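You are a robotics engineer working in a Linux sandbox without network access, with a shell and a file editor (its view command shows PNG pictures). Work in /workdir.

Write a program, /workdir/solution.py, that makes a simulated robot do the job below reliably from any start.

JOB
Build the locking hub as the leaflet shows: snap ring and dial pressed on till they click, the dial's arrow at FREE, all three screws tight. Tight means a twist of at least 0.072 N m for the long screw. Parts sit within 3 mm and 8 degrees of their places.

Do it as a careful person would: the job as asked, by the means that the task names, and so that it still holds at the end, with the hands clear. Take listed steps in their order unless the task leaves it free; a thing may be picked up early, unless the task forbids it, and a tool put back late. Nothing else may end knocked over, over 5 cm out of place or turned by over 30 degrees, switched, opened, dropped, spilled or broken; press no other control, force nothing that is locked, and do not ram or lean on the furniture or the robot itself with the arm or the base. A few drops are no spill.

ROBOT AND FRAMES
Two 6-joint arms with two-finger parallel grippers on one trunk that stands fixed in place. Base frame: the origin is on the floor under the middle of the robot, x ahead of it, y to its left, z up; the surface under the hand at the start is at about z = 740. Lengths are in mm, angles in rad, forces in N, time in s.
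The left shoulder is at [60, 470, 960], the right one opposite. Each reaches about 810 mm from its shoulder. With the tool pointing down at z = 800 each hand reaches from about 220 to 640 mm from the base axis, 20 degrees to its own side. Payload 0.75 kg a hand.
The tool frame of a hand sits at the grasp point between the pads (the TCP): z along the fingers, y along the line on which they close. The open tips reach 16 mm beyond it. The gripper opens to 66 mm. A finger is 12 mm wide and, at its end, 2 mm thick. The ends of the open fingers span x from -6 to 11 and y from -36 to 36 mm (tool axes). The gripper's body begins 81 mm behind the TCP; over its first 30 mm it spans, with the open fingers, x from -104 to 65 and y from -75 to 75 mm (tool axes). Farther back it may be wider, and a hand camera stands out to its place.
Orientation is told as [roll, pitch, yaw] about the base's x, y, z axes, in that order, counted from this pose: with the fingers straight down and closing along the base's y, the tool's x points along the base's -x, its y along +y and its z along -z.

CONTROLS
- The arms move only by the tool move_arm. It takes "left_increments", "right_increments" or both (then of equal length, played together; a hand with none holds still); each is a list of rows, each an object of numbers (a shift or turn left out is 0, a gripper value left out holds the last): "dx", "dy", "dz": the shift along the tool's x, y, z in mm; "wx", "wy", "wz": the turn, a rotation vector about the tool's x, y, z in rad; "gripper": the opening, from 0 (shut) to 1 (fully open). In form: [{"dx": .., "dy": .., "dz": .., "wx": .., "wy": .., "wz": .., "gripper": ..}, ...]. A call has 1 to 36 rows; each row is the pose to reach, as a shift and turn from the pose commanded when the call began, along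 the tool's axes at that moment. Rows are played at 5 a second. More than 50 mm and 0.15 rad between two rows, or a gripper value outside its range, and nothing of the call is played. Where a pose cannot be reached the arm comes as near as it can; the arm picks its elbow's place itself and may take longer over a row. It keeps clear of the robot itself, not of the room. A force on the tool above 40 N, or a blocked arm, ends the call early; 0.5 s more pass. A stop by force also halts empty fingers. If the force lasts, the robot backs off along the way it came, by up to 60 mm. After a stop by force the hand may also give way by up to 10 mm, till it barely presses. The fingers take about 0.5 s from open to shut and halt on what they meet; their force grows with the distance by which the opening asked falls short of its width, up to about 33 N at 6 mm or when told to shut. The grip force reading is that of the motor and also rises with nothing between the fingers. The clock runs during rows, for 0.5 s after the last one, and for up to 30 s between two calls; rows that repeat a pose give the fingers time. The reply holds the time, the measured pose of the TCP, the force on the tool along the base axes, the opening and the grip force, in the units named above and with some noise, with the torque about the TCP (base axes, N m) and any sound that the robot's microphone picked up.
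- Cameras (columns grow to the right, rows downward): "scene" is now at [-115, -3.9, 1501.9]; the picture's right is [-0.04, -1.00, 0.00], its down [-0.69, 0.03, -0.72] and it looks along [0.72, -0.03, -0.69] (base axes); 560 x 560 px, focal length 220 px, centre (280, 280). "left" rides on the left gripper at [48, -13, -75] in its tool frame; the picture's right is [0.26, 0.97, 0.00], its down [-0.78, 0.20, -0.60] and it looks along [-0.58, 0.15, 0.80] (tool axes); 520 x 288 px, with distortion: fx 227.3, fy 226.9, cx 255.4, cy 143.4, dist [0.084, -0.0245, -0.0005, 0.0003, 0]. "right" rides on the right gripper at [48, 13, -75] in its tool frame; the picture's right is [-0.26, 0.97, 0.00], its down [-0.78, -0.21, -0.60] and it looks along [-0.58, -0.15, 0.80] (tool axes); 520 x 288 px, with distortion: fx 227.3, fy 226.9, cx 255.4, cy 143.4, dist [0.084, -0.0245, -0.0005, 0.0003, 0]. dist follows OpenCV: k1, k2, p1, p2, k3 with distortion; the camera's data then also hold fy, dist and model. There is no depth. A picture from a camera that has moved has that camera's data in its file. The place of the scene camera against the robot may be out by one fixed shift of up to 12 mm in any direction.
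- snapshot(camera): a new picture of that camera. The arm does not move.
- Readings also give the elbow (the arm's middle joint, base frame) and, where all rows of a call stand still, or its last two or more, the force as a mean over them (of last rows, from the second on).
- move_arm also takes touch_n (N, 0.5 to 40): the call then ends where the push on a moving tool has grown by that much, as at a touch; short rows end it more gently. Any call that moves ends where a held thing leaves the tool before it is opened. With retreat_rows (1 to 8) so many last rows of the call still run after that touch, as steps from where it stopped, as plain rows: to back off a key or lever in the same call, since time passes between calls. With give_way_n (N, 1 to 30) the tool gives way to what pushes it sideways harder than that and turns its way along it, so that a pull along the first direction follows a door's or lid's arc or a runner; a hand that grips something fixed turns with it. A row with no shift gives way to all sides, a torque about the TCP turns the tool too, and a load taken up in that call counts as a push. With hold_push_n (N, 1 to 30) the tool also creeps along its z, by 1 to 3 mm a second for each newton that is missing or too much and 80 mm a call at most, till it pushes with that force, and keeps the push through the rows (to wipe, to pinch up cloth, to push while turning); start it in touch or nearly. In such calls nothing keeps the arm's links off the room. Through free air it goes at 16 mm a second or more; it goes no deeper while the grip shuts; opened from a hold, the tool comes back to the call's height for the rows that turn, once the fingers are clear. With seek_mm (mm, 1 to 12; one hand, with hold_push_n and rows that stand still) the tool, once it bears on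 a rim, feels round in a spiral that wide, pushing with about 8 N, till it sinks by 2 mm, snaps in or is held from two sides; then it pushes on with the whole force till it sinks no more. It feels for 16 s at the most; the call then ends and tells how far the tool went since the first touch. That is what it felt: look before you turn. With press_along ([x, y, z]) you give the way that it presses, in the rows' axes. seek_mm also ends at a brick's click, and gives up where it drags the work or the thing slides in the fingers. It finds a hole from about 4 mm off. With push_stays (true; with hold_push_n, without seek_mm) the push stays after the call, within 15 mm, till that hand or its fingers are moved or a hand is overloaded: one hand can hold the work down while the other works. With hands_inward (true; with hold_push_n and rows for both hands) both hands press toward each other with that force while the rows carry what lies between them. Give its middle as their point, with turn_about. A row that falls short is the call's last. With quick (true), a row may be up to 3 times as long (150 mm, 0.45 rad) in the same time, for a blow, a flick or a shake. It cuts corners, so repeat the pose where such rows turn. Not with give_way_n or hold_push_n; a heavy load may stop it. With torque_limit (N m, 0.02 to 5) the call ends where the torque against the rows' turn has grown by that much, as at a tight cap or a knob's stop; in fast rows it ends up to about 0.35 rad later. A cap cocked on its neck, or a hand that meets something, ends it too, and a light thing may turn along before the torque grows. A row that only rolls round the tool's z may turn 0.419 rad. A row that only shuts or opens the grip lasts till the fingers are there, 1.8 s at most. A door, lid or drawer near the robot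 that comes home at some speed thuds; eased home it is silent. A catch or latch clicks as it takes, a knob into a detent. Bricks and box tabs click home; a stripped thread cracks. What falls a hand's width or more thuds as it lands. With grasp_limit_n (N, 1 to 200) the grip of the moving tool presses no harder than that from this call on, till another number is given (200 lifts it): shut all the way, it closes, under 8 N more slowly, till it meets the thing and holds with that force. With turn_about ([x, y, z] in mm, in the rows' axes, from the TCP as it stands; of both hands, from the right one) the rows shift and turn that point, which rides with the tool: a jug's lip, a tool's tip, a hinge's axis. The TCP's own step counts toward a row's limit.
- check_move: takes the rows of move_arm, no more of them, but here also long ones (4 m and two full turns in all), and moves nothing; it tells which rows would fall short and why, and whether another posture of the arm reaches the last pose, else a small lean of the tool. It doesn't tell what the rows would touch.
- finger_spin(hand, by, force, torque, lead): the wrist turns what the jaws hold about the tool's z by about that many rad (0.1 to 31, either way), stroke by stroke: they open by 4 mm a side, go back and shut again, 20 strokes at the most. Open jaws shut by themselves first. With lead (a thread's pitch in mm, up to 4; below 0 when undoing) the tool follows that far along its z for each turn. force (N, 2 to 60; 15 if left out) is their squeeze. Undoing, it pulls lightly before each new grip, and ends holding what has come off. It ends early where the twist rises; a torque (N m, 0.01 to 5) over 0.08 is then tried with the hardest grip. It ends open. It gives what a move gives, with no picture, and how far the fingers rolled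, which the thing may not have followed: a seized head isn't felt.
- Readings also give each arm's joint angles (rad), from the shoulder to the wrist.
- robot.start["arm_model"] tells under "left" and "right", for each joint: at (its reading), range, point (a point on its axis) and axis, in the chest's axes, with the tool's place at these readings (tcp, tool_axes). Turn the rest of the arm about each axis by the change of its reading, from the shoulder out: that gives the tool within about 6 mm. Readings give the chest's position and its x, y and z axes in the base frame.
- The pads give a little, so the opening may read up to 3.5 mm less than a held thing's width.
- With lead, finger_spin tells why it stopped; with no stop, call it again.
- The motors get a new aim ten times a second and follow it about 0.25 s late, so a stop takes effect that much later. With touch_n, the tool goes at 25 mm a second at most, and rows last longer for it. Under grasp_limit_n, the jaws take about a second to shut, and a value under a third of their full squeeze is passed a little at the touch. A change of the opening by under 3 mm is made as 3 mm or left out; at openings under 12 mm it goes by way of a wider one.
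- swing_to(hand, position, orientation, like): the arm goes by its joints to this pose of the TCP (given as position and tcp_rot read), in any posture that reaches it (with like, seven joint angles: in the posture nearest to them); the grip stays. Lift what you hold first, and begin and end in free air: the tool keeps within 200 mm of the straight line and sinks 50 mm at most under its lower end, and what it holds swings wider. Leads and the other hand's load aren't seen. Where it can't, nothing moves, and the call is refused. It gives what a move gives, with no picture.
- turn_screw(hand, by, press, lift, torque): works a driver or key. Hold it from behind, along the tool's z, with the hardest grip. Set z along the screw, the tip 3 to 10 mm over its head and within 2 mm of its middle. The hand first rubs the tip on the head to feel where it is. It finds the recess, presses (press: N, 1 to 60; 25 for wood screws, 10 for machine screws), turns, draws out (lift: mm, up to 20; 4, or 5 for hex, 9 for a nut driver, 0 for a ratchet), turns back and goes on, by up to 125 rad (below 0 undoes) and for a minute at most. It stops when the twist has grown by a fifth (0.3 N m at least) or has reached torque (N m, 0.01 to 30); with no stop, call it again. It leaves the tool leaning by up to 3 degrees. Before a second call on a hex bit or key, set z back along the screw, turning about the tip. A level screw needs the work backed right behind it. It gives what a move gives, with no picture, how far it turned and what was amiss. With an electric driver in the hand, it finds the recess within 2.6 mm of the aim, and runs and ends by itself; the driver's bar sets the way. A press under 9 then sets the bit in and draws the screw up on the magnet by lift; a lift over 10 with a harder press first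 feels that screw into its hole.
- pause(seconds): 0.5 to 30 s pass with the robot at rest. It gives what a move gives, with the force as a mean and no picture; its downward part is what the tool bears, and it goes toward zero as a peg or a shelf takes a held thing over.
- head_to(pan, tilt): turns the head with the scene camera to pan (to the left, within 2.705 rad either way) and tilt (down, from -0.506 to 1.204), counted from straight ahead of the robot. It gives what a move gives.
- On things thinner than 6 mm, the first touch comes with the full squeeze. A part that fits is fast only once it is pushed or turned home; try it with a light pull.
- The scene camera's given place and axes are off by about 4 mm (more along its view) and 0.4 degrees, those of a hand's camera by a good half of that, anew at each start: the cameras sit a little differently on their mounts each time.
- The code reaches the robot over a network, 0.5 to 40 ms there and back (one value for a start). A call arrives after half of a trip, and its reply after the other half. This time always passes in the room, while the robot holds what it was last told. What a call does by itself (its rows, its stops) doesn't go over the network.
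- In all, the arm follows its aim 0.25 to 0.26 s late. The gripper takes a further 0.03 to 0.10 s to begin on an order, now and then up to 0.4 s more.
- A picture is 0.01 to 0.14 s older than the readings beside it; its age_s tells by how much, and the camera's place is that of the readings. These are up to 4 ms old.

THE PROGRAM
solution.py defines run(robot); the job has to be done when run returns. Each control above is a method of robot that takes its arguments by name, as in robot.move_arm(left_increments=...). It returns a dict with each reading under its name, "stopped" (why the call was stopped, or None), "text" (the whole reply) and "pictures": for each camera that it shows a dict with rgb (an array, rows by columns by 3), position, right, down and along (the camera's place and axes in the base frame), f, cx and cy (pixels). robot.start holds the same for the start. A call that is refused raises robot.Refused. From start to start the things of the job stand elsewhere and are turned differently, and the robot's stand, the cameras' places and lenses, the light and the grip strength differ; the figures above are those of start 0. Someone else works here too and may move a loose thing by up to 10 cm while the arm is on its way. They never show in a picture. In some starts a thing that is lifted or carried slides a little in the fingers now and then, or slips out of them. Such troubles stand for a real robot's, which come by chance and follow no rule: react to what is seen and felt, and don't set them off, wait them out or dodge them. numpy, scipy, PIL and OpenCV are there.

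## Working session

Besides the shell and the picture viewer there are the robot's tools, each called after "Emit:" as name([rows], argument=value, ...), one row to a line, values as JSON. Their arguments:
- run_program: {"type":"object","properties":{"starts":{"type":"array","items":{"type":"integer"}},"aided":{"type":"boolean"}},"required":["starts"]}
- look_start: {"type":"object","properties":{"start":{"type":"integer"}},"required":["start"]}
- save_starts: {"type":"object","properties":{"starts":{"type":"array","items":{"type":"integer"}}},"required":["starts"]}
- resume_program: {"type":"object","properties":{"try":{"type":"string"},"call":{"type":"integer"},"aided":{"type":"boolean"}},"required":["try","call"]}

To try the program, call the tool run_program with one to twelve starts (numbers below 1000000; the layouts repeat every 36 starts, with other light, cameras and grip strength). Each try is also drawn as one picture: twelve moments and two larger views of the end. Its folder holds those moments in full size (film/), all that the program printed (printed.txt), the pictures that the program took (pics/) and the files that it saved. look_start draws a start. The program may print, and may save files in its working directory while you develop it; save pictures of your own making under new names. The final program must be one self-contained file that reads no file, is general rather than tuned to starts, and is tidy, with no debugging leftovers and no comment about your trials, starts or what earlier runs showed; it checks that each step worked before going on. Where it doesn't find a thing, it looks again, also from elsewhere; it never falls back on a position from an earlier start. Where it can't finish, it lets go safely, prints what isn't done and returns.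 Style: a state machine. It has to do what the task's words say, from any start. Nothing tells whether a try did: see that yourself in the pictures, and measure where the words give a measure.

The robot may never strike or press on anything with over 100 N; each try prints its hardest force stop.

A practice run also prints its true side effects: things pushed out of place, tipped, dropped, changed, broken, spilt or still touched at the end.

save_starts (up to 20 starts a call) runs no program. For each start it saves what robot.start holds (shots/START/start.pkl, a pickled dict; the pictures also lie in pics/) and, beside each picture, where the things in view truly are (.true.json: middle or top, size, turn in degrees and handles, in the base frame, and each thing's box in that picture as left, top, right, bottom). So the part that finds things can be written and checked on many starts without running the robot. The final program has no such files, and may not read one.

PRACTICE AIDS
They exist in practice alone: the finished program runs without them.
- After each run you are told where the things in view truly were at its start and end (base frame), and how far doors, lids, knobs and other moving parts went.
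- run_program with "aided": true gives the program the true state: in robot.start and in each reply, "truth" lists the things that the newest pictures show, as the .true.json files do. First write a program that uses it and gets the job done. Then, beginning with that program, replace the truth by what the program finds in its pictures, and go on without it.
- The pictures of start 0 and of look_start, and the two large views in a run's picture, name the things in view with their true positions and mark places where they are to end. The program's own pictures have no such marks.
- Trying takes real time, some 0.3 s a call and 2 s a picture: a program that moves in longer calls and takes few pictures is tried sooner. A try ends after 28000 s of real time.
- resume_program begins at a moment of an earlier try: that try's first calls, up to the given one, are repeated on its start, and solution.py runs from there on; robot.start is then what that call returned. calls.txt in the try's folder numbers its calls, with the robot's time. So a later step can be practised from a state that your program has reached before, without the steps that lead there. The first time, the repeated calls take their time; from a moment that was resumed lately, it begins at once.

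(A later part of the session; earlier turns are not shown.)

View /workdir/tmp/v.png

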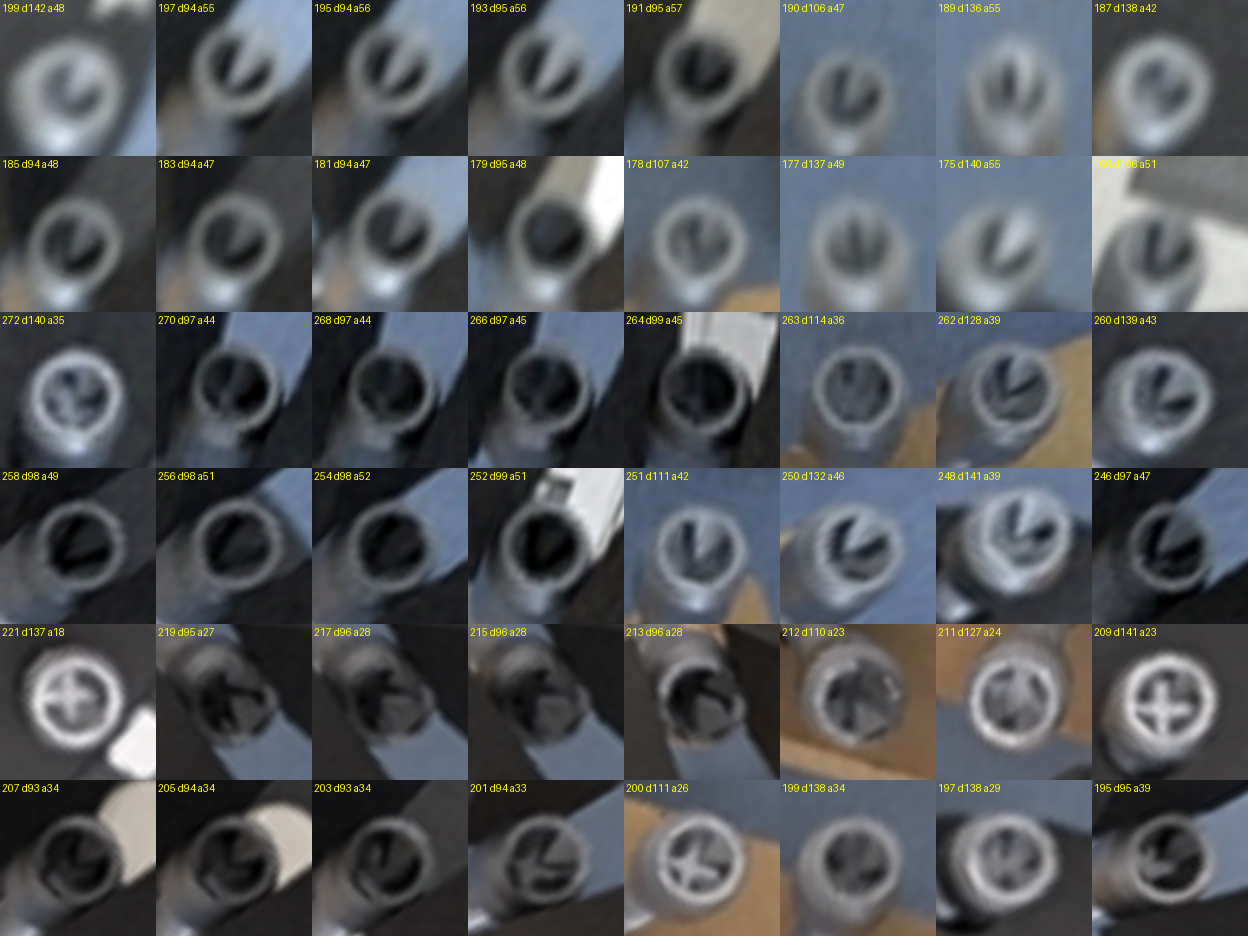

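```bash
cd /workdir; wc -l src/*.py; cat tmp/h1.py
```

```text
   123 src/a_math.py
   111 src/b_kin.py
   221 src/c_arm.py
    84 src/d_camera.py
   284 src/d_fit.py
   151 src/e_shapes.py
   172 src/f_plan.py
   397 src/h_work.py
   285 src/i_survey.py
   620 src/k_job.py
  2448 total
exec(open('/workdir/tmp/env.py').read())
from PIL import Image, ImageDraw
import re
tiles=[]; data=[]
for r in sorted(glob.glob('/workdir/runs/056_start*')):
    P=stream(r+'/pics.pkl'); F=stream(r+'/fits2.pkl'); _c.clear(); n=0
    for l in open(r+'/dbg.txt'):
        m=re.match(r'TOP \d pic (\d+) score (\S+).*yaw (\S+)',l)
        if not m: continue
        i=int(m[1]); _,place,ts=[f for f in F if f[0]==i][-1]; T=ts[0][1]
        data.append((r[-3:],i,P[i]['pic'],place,T,float(m[3]),float(m[2])))
        top=apply(T,[0,0,64]); v=place[:3,3]-top; d=norm(v); ang=np.degrees(np.arccos(v[2]/d))
        p=Picture(P[i]['pic'],place)
        g=np.linspace(-6,6,110); X,Y=np.meshgrid(g,g)
        Q=top+np.stack([-Y,-X,0*X],-1)@rot_z(np.radians(float(m[3]))).T
        uv=p.project(Q).astype(np.float32)
        im=cv2.remap(P[i]['pic']['rgb'],uv[...,0],uv[...,1],cv2.INTER_CUBIC)
        im=Image.fromarray(im); ImageDraw.Draw(im).text((2,2),'%s d%d a%d %s'%(r[-3:],d,ang,m[2]),fill=(255,255,0))
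        if n<6: tiles.append(np.array(im))
        n+=1
    while len(tiles)%6: tiles.append(tiles[0]*0)
pickle.dump(data,open('/workdir/tmp/tops.pkl','wb'))
Image.fromarray(np.vstack([np.hstack(tiles[k:k+12]) for k in range(0,len(tiles),12)])).save('/workdir/tmp/v.png')
```

```bash
cd /workdir; cat src/k_job.py
```

```text
# ---------------------------------------------------------------- the job

IN_HAND = np.array([2.5, 0.5, 2.5, 0.02, 0.1, 0.04])
AT_HUB = np.array([1.5, 1.5, 1.2, 0.006, 0.006, 0.006])
STILL = np.array([0.4, 0.4, 0.4, 0.002, 0.002, 0.002])
IN_PLACE = np.array([0.8, 0.8, 0.6, 0.008, 0.008, 0.02])
SLIDES = [(0, 0, 0), (0, 0, 0.12), (0, 0, -0.12), (0, 0, 0.24), (0, 0, -0.24), (-1.5, 3, 0), (1.5, -3, 0)]
WIDE_SLIDES = list(product((-4, 0, 4), (-5, 0, 5), (-0.5, -0.33, -0.16, 0, 0.16, 0.33, 0.5)))
NUDGES = np.array([(-0.5, 0, 0), (-1.5, 0.6, 0), (-1.5, -0.6, 0), (0.3, 0, 0), (-2.3, 0, 0), (-0.7, 1.2, 0), (-0.7, -1.2, 0)])
BODY_TOP = 34.0
TWISTS = (0.14, 0.08)
PATIENCE = 14


class Job(Survey):
    """The state machine. Each state is a method that returns the next one.

    part: what is being worked on. move: how it is taken next. attempt: the move that last brought it to the hub.
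    """

    def __init__(self, robot):
        super().__init__(robot)
        self.part, self.move, self.attempt = None, None, None
        self.post, self.driver_rest = np.zeros(3), None

    def slack_screws(self):
        return [part for part in self.parts if part.shape is SCREW and not part.tight]

    def progress(self):
        self.setbacks, self.attempt = 0, None
        mark_point(self, 'c%d%s' % (len(self.fitted), 't' * (3 - len(self.slack_screws()))))

    # -- measuring

    def in_hand(self, arm, pictures, things=(), doubts=(), hiding=()):
        """Fits the held part, with whatever else is given; the first picture is from the holding hand."""
        part, grip, fits = arm.held.part, arm.tool @ pose(PINCH), []
        if not arm.holds():
            raise Trouble("the %s has left the fingers" % part.name)
        part.pose = arm.tool @ arm.held.pose
        doubts = {**dict(doubts), part: doubt(IN_HAND, part, grip) + doubt([0, 0, 0, 0, 0, 0.05])}
        for slides in (SLIDES, WIDE_SLIDES):
            starts = [grip @ twist([x, 0, z, 0, turn, 0]) @ inv(grip) @ part.pose for x, z, turn in slides]
            fits += [Fit([*things, part], pictures, doubts, starts={part: start}, riding={part: pictures[0]}, hiding=hiding)
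                     for start in starts]
            fit = max(fits, key=lambda fit: fit.score(part) + fit.score())
            if fit.score(part) > 0.5:
                break
        held = keep_turn(part, arm.mount @ fit.between(pictures[0], part), arm.held.pose)
        say('  hand pics', [p.index for p in pictures], 'part', np.array([fit.score(part, p) for p in pictures]), 'hub', np.array([[fit.score(t, p) for p in pictures] for t in things]).ravel(), 'w', arm.width, 'slid', np.round(untwist(inv(arm.held.pose) @ held) * DEG, 1))
        note(fit)
        arm.held.pose, part.pose = held if fit.score(part) > UNSEEN else arm.held.pose, None
        return fit

    def take_bearings(self, arm):
        """Sets an arm's belief of its place by a look at the hub; tells whether the hub was seen."""
        other = arm.partner
        held = [Thing(other.held.part.shape, other.tool @ other.held.pose)] if other.held else []
        camera = self.locate(arm, arm.look(other), arm.q, 14, [6, 6, 6, 0.03, 0.03, 0.03], held)
        if camera is not None:
            self.calibrate()
            arm.set_trim(camera @ inv(arm.tool @ arm.mount))
        return camera is not None

    def watch(self, arm, target, unlike=None):
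        """Takes the other hand to where it can watch this one at work on a point."""
        eye = arm.partner
        for _ in range(3):
            self.travel(eye, self.posts(arm, target, unlike), OPENING)
            if self.take_bearings(eye):
                self.post = eye.tool[:3, 3]
                return
            unlike = apply(eye.tool, eye.mount[:3, 3])
        raise Trouble("the hub is not seen from the side")

    def watched(self, arm):
        return norm(arm.partner.tool[:3, 3] - self.post) < 15.0

    def stereo(self, arm, earlier=()):
        """Pictures of the hub from both hands, what it is known by, the doubts about all these, and the rest of it."""
        pictures, (marks, rest) = [arm.look(), *earlier, arm.partner.look(arm)], self.landmarks()
        doubts = {mark: doubt(IN_PLACE) for mark in marks if mark.shape in (CAM, COVER)}
        doubts.update({picture: doubt(STILL if k else AT_HUB, picture, self.base.pose) for k, picture in enumerate(pictures)})
        return pictures, marks, doubts, rest

    def adopt(self, arm, fit, pictures, marks):
        """Takes over what a fit tells of the cameras' places and of the parts on the hub."""
        for hand, picture in ((arm, pictures[0]), (arm.partner, pictures[-1])):
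            hand.set_trim(fit.poses[picture] @ inv(picture.pose) @ hand.trim)
        for mark in marks:
            if fit.score(mark) > SEEN:
                mark.pose = fit.poses[mark]

    def sight(self, arm, earlier=()):
        """Measures the held part against the hub; tells how well it shows in all, and from the side."""
        pictures, marks, doubts, rest = self.stereo(arm, earlier)
        fit = self.in_hand(arm, pictures, marks, doubts, rest)
        self.adopt(arm, fit, pictures, marks)
        say('    off', np.round(self.offset(arm.tool @ arm.held.pose, 0) * DEG, 1), 'cams', *[np.round(untwist(inv(self.base.pose) @ fit.poses[p] @ inv(p.pose) @ self.base.pose) * DEG, 1) for p in pictures], truth_of(self, self.part, arm.tool @ arm.held.pose))
        return fit.score(self.part), fit.score(self.part, pictures[-1])

    def first_sight(self, arm):
        """Measures the held part over its mate: from a second side too, if the first one does not tell enough."""
        target = self.goal(self.part, self.part.entry)[:3, 3]
        self.watch(arm, target)
        if self.part is self.driver or min(self.sight(arm)) < FAINT:
            earlier = arm.partner.look(arm)
            self.watch(arm, target, earlier.pose[:3, 3])
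            if self.sight(arm, [earlier])[0] < UNSEEN:
                raise Trouble("the %s is not seen in the fingers" % self.part.name)

    def offset(self, T, height):
        """How far a pose of the part is from the one over its mate at this height."""
        return untwist(inv(self.goal(self.part, height, self.move.turn) @ self.part.nose) @ T @ self.part.nose)

    # -- handling

    def holding_at(self, T):
        """The tool's pose that gives the held part this pose, or comes as near to that as the reach allows."""
        arm, held = self.move.arm, self.move.arm.held
        pivot = rot_log((held.pose @ self.move.grip)[:3, :3])
        noses = [pose(held.nose(), rot_exp(-share * pivot) @ held.pose[:3, :3]) for share in np.linspace(0, 1, 9)]
        poses = [arm.leant(T @ held.part.nose @ inv(nose), held.nose()) for nose in noses]
        return next((S for S in poses if arm.slack(S) > -20), poses[0])

    def aim(self, height):
        """The tool's pose with the held part over its mate, at a height over the flange."""
        return self.holding_at(self.goal(self.part, height, self.move.turn))

    def lower(self, aside=(0, 0, 0)):
        """Lowers the held part on its mate as far as the fingers can follow it; tells its height over the flange."""
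        arm, part = self.move.arm, self.part
        release = part.free + max(part.low - tips_height(inv(arm.held.pose)), 0)
        T = shifted(self.aim(part.entry), np.array(aside) - UP * part.entry)
        return arm.sink(T, arm.held.nose(), release, part.push)

    def enter(self):
        """Sets the held part on its mate till the pictures show it lined up and in; tells its height over the flange."""
        arm, part = self.move.arm, self.part
        depth, short = min(4.5, part.entry - part.free), 4.0 if part.rod else 3.0
        self.first_sight(arm)
        for k, nudge in enumerate(min(depth / 2, 1) * NUDGES):
            T, point = shifted(self.aim(part.entry), rot_z(arm.azimuth(arm.tool[:3, 3])) @ nudge), arm.held.nose()
            way = arm.approach(T, point, 0.55, short)
            arm.follow([way(height) for height in np.linspace(short, -depth - 0.5, 5)[1:]], free=False)
            say('    stroke', arm.miss(T, point) @ rot_z(arm.azimuth(arm.tool[:3, 3])))
            arm.sink(T, point, 1.5 - depth, 3.0)
            seen, _ = self.sight(arm)
            off = self.offset(arm.tool @ arm.held.pose, 0)
            play = 3.5 if part.rod and off[2] < part.entry - 2.5 else part.play + 0.12 * k
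            if seen > UNSEEN and norm(off[:2]) < play and norm(off[3:5]) < part.sway:
                height = self.lower() if part.shape is PIN else off[2]
                if height < part.entry - depth + 2.7 or part is self.driver:
                    return height
        raise Trouble("the %s does not go in" % part.name)

    def let_go(self, arm):
        """Opens the fingers round the held part, and takes the hand off it."""
        part = arm.held.part
        arm.relax()
        part.pose, arm.held = arm.tool @ arm.held.pose, None
        arm.grip(min(arm.width + 6, OPENING), 3)
        arm.rise(part.hull(part.pose)[:, 2].max() - tips_height(arm.tool) + 14)

    def leave(self):
        """Lets the part go at the place on the table that it was brought to."""
        place = self.move.place
        self.let_go(self.move.arm)
        self.part.pose = pose([*self.part.pose[:2, 3], place[2, 3]], place[:3, :3])
        self.setbacks += 0.5

    # -- states: getting ready

    def prepare(self):
        """Measures the cameras and the arms, and finds everything."""
        for arm in self.arms:
            if not arm.learn_camera():
                self.overlook(arm, 260, 330)
                arm.learn_camera()
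        first = self.find_base()
        for arm in (first, first.partner):
            self.gauge(arm, FAR_VIEWS, 25.0)
        self.survey()
        for arm in self.arms:
            self.gauge(arm, NEAR_VIEWS)
        mark_point(self, 'c0')
        return self.choose

    def search(self):
        """Looks for what is missing: on the table, and then on the hub if it has been there."""
        self.survey()
        if self.part.pose is not None:
            return self.plan
        self.setbacks += 2
        return self.inspect if self.attempt else self.choose

    def choose(self):
        """Takes up the next step of the leaflet."""
        self.part = next((part for part in self.parts if part not in self.fitted), None)
        if self.part is None or self.setbacks > PATIENCE:
            return self.finish
        if self.part.shape is DIAL and self.slack_screws():
            self.part = next((screw for screw in self.slack_screws() if screw.owed > 0), self.driver)
            if self.part is not self.driver:
                return self.run_down
        if self.part.pose is None:
            return self.search
        on_hub = self.attempt and norm((self.part.pose - self.goal(self.part, 0))[:2, 3]) < 12 and not lying(self.part.pose)
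        return self.inspect if on_hub else self.plan

    # -- states: taking a part

    def plan(self):
        """Chooses the hand and the grip."""
        part = self.part
        part.pose = self.grounded(part)
        part.low = part.lowest if self.in_store(part, part.pose) else max(part.lowest, 0.8)
        if part.shape is SCREW:
            part.mate = COVER
        if part is self.driver:
            self.move = self.driver_grip(self.slack_screws())
        elif lying(part.pose):
            ends = [part.pose, part.pose @ pose([0, 0, part.height], rot_x(np.pi))][:1 + (part.shape is PIN)]
            self.move, part.pose = max(((self.raising(part, T), T) for T in ends), key=lambda pair: pair[0].worth)
        else:
            self.move = self.route(part)
        if self.move.worth < -1:
            return self.shove
        say('PLAN', part.name, self.move.arm.side, 'worth %.2f' % self.move.worth, 'at', np.round(part.pose[:3, 3]), 'tilt %.2f' % tilt_of(part.pose), 'lean %.2f' % np.arccos(-self.move.grip[2, 2]), 'heading', round(np.degrees(heading_of(part.pose @ self.move.grip))), 'turn', round(np.degrees(self.move.turn)), None if self.move.place is None else self.move.place[:2, 3], self.move.dragged, 't', round(REC.t))
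        return self.close_in

    def shove(self):
        """Pushes a part that no hand can take to where one can."""
        part = self.part
        loose = part.pose[2, 3] < FLANGE - 5 and part is not self.driver and not self.in_store(part, part.pose)
        move = self.shoving(part) if loose and not part.leads else NO_MOVE
        if not move.arm:
            self.doubt_place(part)
            raise Trouble("no hand can take the " + part.name)
        say('SHOVE', part.name, move.arm.side, 'worth %.2f' % move.worth, part.pose[:3, 3], move.place[:3, 3], 'lean %.2f' % np.arccos(-move.grip[2, 2]))
        arm, T, way = move.arm, part.pose @ move.grip, unit((move.place - part.pose)[:3, 3])
        self.use(arm)
        arm.set_trim(np.eye(4))
        self.travel(arm, shifted(T, UP * 20), 0.0)
        arm.line(T, 5.0)
        arm.line(shifted(move.place @ move.grip, SHOVE_GAP * way), 5.0, free=False)
        arm.line(shifted(arm.tool, -SHOVE_GAP * way), 4.0)
        arm.rise(30)
        part.pose = move.place
        self.setbacks += 1
        return self.choose

    def way_up(self):
        """The direction from which the fingers come to the part."""
        return self.part.pose[:3, 2] if self.part.leans(self.part.pose) else UP

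    def close_in(self):
        """Measures the part from beside it and from just over it."""
        part, arm, grip = self.part, self.move.arm, self.move.grip
        self.use(arm)
        arm.set_trim(np.eye(4))
        self.travel(arm, self.vantage(arm, part, (part.pose @ grip)[:3, :3]), OPENING)
        first, clutter, before = arm.look(), [Clutter(self.blocks(part))], part.pose
        sigmas = LEANING if part.leans(before) else RESTING
        score, found = spot(part.shape, [first], [before], 18, sigmas, part.period, hiding=clutter)
        say('  first pic', first.index, 'score %.2f' % score, np.round(untwist(inv(part.pose) @ keep_turn(part, found, part.pose)) * DEG, 1), truth_of(self, part, found))
        note_pose(first, part.shape, found)
        if score < FAINT:
            self.doubt_place(part, gone=True)
            raise Trouble("the %s is not where it was" % part.name)
        part.pose = keep_turn(part, found, before)
        change = untwist(inv(before) @ part.pose)
        if norm(change[3:]) > 0.2 or norm(change[:2]) > 10:
            self.setbacks += 1
            return self.plan if self.setbacks <= PATIENCE else self.finish
        T, up = part.pose @ grip, self.way_up()
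        self.travel(arm, shifted(T, up * ((part.hull(part.pose) @ up).max() - (apply(T, PAD) @ up).min() + 16)))
        second, ray = arm.look(), unit(part.pose[:3, 3] - first.pose[:3, 3])
        doubts = {part: doubt(sigmas * [0.7, 0.7, 1, 1, 1, 0.6], part, pose(part.pose[:3, 3])),
                  first: doubt(STILL, first, part.pose)}
        fit = max((Fit([part], [first, second], doubts, (6, 4, 2), {part: shifted(part.pose, ray * depth)}, hiding=clutter)
< truncated lines 284-324 >
...ten if part is self.driver else self.insert if self.move.place is None else self.set_down

    def drag(self):
        """Draws the part over the table to where it can be lifted."""
        arm = self.move.arm
        T = self.move.place @ inv(arm.held.pose)
        if arm.line(shifted(T, UP * (arm.tool[2, 3] - 1.0 - T[2, 3])), 8.0, free=False):
            self.move.place = pose(self.move.place[:3, 3], rot_z(yaw_of(arm.tool @ arm.held.pose)))
        self.leave()
        return self.choose

    def set_down(self):
        """Puts the part on the table, to be taken anew."""
        arm, place = self.move.arm, self.move.place
        self.use(arm)
        arm.set_trim(np.eye(4))
        self.travel(arm, self.holding_at(shifted(place, UP * 18)))
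        self.in_hand(arm, [arm.look()])
        arm.sink(self.holding_at(place), arm.held.pose[:3, 3], -8.0, 3.0)
        self.leave()
        return self.choose

    # -- states: fitting a part

    def insert(self):
        """Enters the held part and lowers it."""
        arm, part = self.move.arm, self.part
        mark_point(self, 'h%d' % len(self.fitted))
        part.pressed, part.coaxed, arm.heard, self.attempt = False, 0, False, self.move
        self.move.axes = (self.goal(part, 0, self.move.turn) @ self.move.grip)[:3, :3]
        self.travel(arm, self.aim(part.entry + 13))
        self.enter()
        if part.shape is SCREW:
            return self.feed
        if part.free < part.entry and part.shape is not PIN:
            self.lower()
        mark_point(self, 'i%d' % len(self.fitted))
        self.let_go(arm)
        return self.inspect

    def feed(self):
        """Takes a screw on through the body, drawing the cover's hole over the body's on the way."""
        arm, screw = self.move.arm, self.part
        arm.sink(self.aim(0), arm.held.pose[:3, 3], BODY_TOP + 10, 3.0)
        screw.mate = BASE
        for k in range(8):
            aside = polar(0.45 * k ** 0.5, 2.4 * k)
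            arm.line(shifted(self.aim(BODY_TOP + 8), aside), 1.5, free=False)
            self.sight(arm)
            arm.line(shifted(self.aim(BODY_TOP + 3), aside), 1.5, free=False)
            if self.lower(aside) < BODY_TOP - 5:
                self.let_go(arm)
                return self.inspect
        raise Trouble("the screw does not find the body's hole")

    def inspect(self):
        """Measures how the part sits on the hub."""
        self.move = self.attempt
        arm, part = self.move.arm, self.part
        home = self.goal(part, part.seat, self.move.turn)
        top = apply(home, [0, 0, part.height])
        if not self.watched(arm):
            self.use(arm)
        self.travel(arm, watch_pose(arm, self.move.axes, top, 140 + part.radius, self.blocks()), OPENING)
        if not self.watched(arm):
            self.watch(arm, top)
        pictures, marks, doubts, rest = self.stereo(arm)
        part.pose = home
        doubts[part] = doubt([2, 2, 12, 0.1, 0.1, 0.1])
        level = [shifted(home, UP * z) for z in np.arange(0, min(part.entry - part.seat, 40) + 3, 3.0)]
        hanging = [level[max(len(level) - k, 0)] @ pose(R=R) for R in TILTS[:8] for k in (2, 4) if not part.rod]
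        fit = max((Fit([*marks, part], pictures, doubts, starts={part: start}, hiding=rest) for start in level + hanging),
                  key=lambda fit: fit.score(part) + fit.score())
        note(fit)
        self.adopt(arm, fit, pictures, marks)
        say('  inspect pics', [p.index for p in pictures], 'part', np.array([fit.score(part, p) for p in pictures]), 'hub', np.array([[fit.score(t, p) for p in pictures] for t in marks]).ravel(), 'off', np.round(untwist(inv(home) @ keep_turn(part, fit.poses[part], home)) * DEG, 1), truth_of(self, part, home))
        part.pose = keep_turn(part, fit.poses[part], home) if fit.score(part) > UNSEEN else None
        mark_point(self, 'n%d' % len(self.fitted))
        if part.pose is None:
            raise Trouble("the %s is not seen on the hub" % part.name)
        return self.judge

    def judge(self):
        """Decides what the part on the hub still needs."""
        part = self.part
        off = self.offset(part.pose, part.seat)
        lined_up = norm(off[:2]) < part.play + 1.5 and norm(off[3:5]) < 0.15 and abs(off[5]) < 0.1
        seated = lined_up and off[2] < (9.0 if part.shape is SCREW else 4.5 if self.move.arm.heard else 2.5)
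        if seated and (part.pressed or not part.force):
            if part.shape not in (CAM, COVER, DIAL):
                part.pose = self.goal(part, part.seat, self.move.turn)
            self.fitted.append(part)
            self.progress()
            return self.choose
        self.setbacks += 0.5
        say('  JUDGE not seated', np.round(off * DEG, 1))
        if self.setbacks > PATIENCE:
            return self.finish
        if lined_up and part.force and part.pose[2, 3] < FLANGE + part.entry - 3 * (part.shape is SNAP_RING):
            return self.press
        return self.coax if part.sway > 0.2 and norm(off[:2]) < 7 and part.coaxed < 3 else self.plan

    def coax(self):
        """Draws a ring or the cover, which hangs on its mate, toward its high side with the shut fingertips."""
        arm, part, R = self.move.arm, self.part, self.move.axes
        centre, tip = apply(part.pose, [0, 0, part.height]), fingertip(R)
        way = unit(((self.goal(part, 0) - part.pose @ part.nose)[:3, 3] - 20 * part.pose[:3, 2]) * [1, 1, 0])
        T = pose([*centre[:2], max(centre[2], FLANGE + 33)] - R @ tip, R)
        self.travel(arm, shifted(T, UP * 16), 0.0)
        arm.approach(T, tip, 0.8)
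        for place in (T, shifted(T, way * (part.shape.tubes[0, 3] + 3.0))):
            arm.line(shifted(place, UP * arm.miss(place, tip)[2]), 2.0, free=False)
            arm.sink(place, tip, -12.0, 3.0)
            arm.relax()
        arm.rise(22)
        part.coaxed += 1
        return self.inspect

    def press(self):
        """Presses the part home with the fingertips."""
        arm, part, R = self.move.arm, self.part, self.move.axes
        tip = fingertip(R)
        T = pose(apply(part.pose, [0, 0, part.height]) - R @ tip, R)
        self.travel(arm, shifted(T, UP * 16), 20.0 if part.shape is SNAP_RING else 0.0)
        way = arm.approach(T, tip, 0.6)
        arm.follow([way(height) for height in (1.5, 0, -1.5)], free=False)
        for force in np.linspace(8, part.force, 6):
            stopped = arm.press(shifted(T, UP * (arm.miss(T, tip)[2] - 1.0)), tip, -UP * force, rows=2)
            say('    poke %.0f' % force, arm.miss(T, tip) @ rot_z(arm.azimuth(T[:3, 3])), 'F', np.round(arm.force @ rot_z(arm.azimuth(T[:3, 3]))), extra(arm.reply)[:80])
            if arm.heard or stopped:
                break
        part.pressed = arm.heard or part.shape is PIN or self.setbacks > 3
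        self.setbacks += 0.5
        arm.relax()
        arm.rise(20)
        return self.inspect

    # -- states: the screws

    def run_down(self):
        """Runs a screw down with the fingers, stroke by stroke."""
        screw = self.part
        arm, poses = self.finger_stroke(screw)
        if len(poses) < 6:
            raise Trouble("no hand can turn the screw")
        head, poses = apply(inv(poses[0]) @ screw.pose, [0, 0, 62]), poses[::2]
        self.use(arm)
        self.travel(arm, shifted(poses[len(poses) // 2], UP * 30), OPENING)
        self.take_bearings(arm)
        arm.follow([arm.joints(shifted(T, UP * 22)) for T in poses[len(poses) // 2::-1]], FINGER_GAP)
        stroke = [arm.joints(T) for T in poses]
        way = arm.approach(poses[0], head, 1.0, 11.0, 20.0)
        arm.follow([way(height) for height in (8, 5, 2, 0)], grasp_limit_n=200)
        misses = 0
        while screw.owed > 0 and misses < 4:
            start = heading_of(arm.tool)
            m0 = arm.miss(poses[0], head)
            stopped = arm.follow([stroke[0], *stroke], 0.0, free=False)
            if 6.2 < arm.width < 10.2 and not stopped:
                screw.owed -= max(wrap(start - heading_of(arm.tool)), 0.2)
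            else:
                misses += 1
            say('    turn owed %.1f' % screw.owed, 'm0', np.round(m0, 1), 'm1', np.round(arm.miss(poses[-1], head), 1), 'w', arm.width, 'F', np.round(arm.force))
            arm.follow([stroke[-1]] * 2 + (stroke[::-1] if screw.owed > 0 else []), FINGER_GAP, free=False)
        arm.rise(25)
        arm.look(); say('   ', truth_of(self, screw, screw.pose))
        mark_point(self, 'r%d' % self.parts.index(screw))
        if screw.owed > 0:
            raise Trouble("the fingers do not get hold of the screw")
        return self.choose

    def tighten(self):
        """Sets the driver on each screw that its grip suits, and sweeps it round till the twist is reached."""
        arm, driver = self.move.arm, self.driver
        self.setbacks += 1
        mark_point(self, 'd%d' % self.setbacks)
        for screw in self.slack_screws():
            driver.home, points = screw.home, hand_points(arm.width)
            place, grip = self.goal(driver, driver.entry + 3), inv(arm.held.pose)
            poses = longest_arc(arm, swing(arm, place, grip), points, self.surroundings())[:36]
            turns = [yaw_of(inv(place) @ T @ arm.held.pose) for T in poses]
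            if not turns or not (screw.tried_by(yaw_of(place) + turns[0], SWING_STEP * len(turns)) & screw.untried).any():
                continue
            self.move.turn = turns[0]
            say('TIGHTEN', self.parts.index(screw), 'arc', round(np.degrees(SWING_STEP * len(turns))), 'from', round(np.degrees(yaw_of(place) + turns[0])), screw.untried.astype(int), truth_of(self, screw, screw.pose))
            self.travel(arm, self.aim(driver.entry + 13))
            if self.enter() > driver.entry + 2.5:
                screw.untried[:] = False
            else:
                screw.tight = self.twist(turns)
                screw.untried &= ~screw.tried_by(yaw_of(place) + turns[0], SWING_STEP * len(turns))
            arm.relax()
            arm.rise(18)
            self.use(arm)
            self.in_hand(arm, [arm.look()]); say('   tight', screw.tight, truth_of(self, screw, screw.pose))
            if screw.tight:
                self.progress()
            elif not screw.untried.any():
                screw.owed, screw.untried[:] = 6 * np.pi, True
        return self.stow

    def twist(self, turns):
        """Sweeps the driver through these turns; tells whether the twist rose to its limit and stayed."""
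        arm, driver = self.move.arm, self.driver
        self.park(arm.partner)
        tip, stops = arm.held.pose[:3, 3], []
        height = arm.miss(self.aim(0), tip)[2] - 1.0
        while len(turns) > 1 and len(stops) < 8:
            poses = [self.goal(driver, height, turn) @ inv(arm.held.pose) for turn in turns]
            arm.press(poses[0], tip, -UP * 8.0, rows=2)
            stopped = arm.sweep(poses[1:], tip, -UP * 8.0, torque_limit=TWISTS[len(stops) % 2])
            stops.append(yaw_of(inv(self.goal(driver, 0)) @ arm.tool @ arm.held.pose))
            say('    swept from %.0f to %.0f' % (np.degrees(turns[0]), np.degrees(stops[-1])), 'tip', np.round(apply(inv(self.goal(driver, 0)) @ arm.tool, tip), 1), 'tq', arm.reply[arm.side + '_ft_torque'], 'F', np.round(arm.force), 'w', arm.width)
            if "torque" not in (stopped or ""):
                break
            if len(stops) > 1 and abs(wrap(stops[-1] - stops[-2])) < 0.35:
                return True
            turns = [stops[-1], *[turn for turn in turns if wrap(turn - stops[-1]) < -0.03]]
        return False

    def stow(self):
        """Puts the driver back in its holder."""
        arm, (q, held) = self.move.arm, self.driver_rest
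        self.use(arm)
        arm.set_trim(np.eye(4))
        rest = arm.true_pose(q) @ held
        self.travel(arm, self.holding_at(shifted(rest, UP * 54)))
        for k in range(12):
            self.in_hand(arm, [arm.look()])
            T, tip = self.holding_at(shifted(rest, polar(1.4 * k ** 0.5, 2.4 * k))), arm.held.pose[:3, 3]
            arm.approach(shifted(T, UP * 39), tip, 0.8)
            if arm.sink(T, tip, 2.0, 3.0) < 12.0:
                self.let_go(arm)
                arm.look(); say('   stowed', truth_of(self, self.driver, self.driver.pose))
                return self.choose
        raise Trouble("the driver does not go into its holder")

    # -- states: setbacks, and the end

    def recover(self):
        """Frees the hands after a setback. A part that is still held is tried again or put down."""
        for arm in self.arms:
            arm.grip(None)
            if not arm.holds():
                if arm.held:
                    place = self.goal(self.part, self.part.entry)
                    over_hub = self.attempt is self.move and norm((arm.tool @ arm.held.pose - place)[:2, 3]) < 20
                    self.part.pose, self.part.dropped, arm.held = place if over_hub else None, True, None
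                arm.grip(min(arm.width + 8, OPENING))
            if arm.tool[2, 3] < 900:
                arm.line(arm.raised(arm.tool, arm.tool[2, 3] + 35), 6.0)
        holding = any(arm.held for arm in self.arms)
        if self.setbacks > PATIENCE + 3 * holding:
            return self.finish
        if not self.floors:
            return self.prepare
        if not holding:
            if self.setbacks % 4 >= 3:
                self.survey()
            return self.choose
        if self.part is self.driver:
            return self.stow
        if self.part.shape is SCREW:
            self.part.mate = COVER
            return self.insert
        way_down = self.way_down(self.move.arm, inv(self.move.arm.held.pose) if self.part.rod else self.move.grip)
        if self.move.place is None and (way_down.worth < 0 or self.part.rod and self.setbacks < 3):
            return self.insert
        self.move = way_down if way_down.worth >= 0 else self.move
        return self.set_down

    def finish(self):
        """Lets go of what is still held, on whatever is under it, and takes the hands away."""
        for arm in self.arms:
            if arm.held:
                arm.sink(arm.tool, PINCH, TABLE - arm.tool[2, 3], 3.0)
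                self.let_go(arm)
            self.park(arm)
        return None

    def report(self):
        undone = ["the %s is not fitted" % part.name for part in self.parts if part not in self.fitted]
        undone += ["a screw is not tight" for screw in self.slack_screws() if screw in self.fitted]
        print("Not done: %s." % "; ".join(undone) if undone else "The hub is built.")


def run(robot):
    job = Job(robot)
    state = job.prepare
    while state:
        try:
            state = state()
        except (Trouble, robot.Refused, np.linalg.LinAlgError) as trouble:
            print("Setback: %s." % trouble)
            job.setbacks += 1
            state = job.recover if job.setbacks < PATIENCE + 8 else None
    job.report()
```

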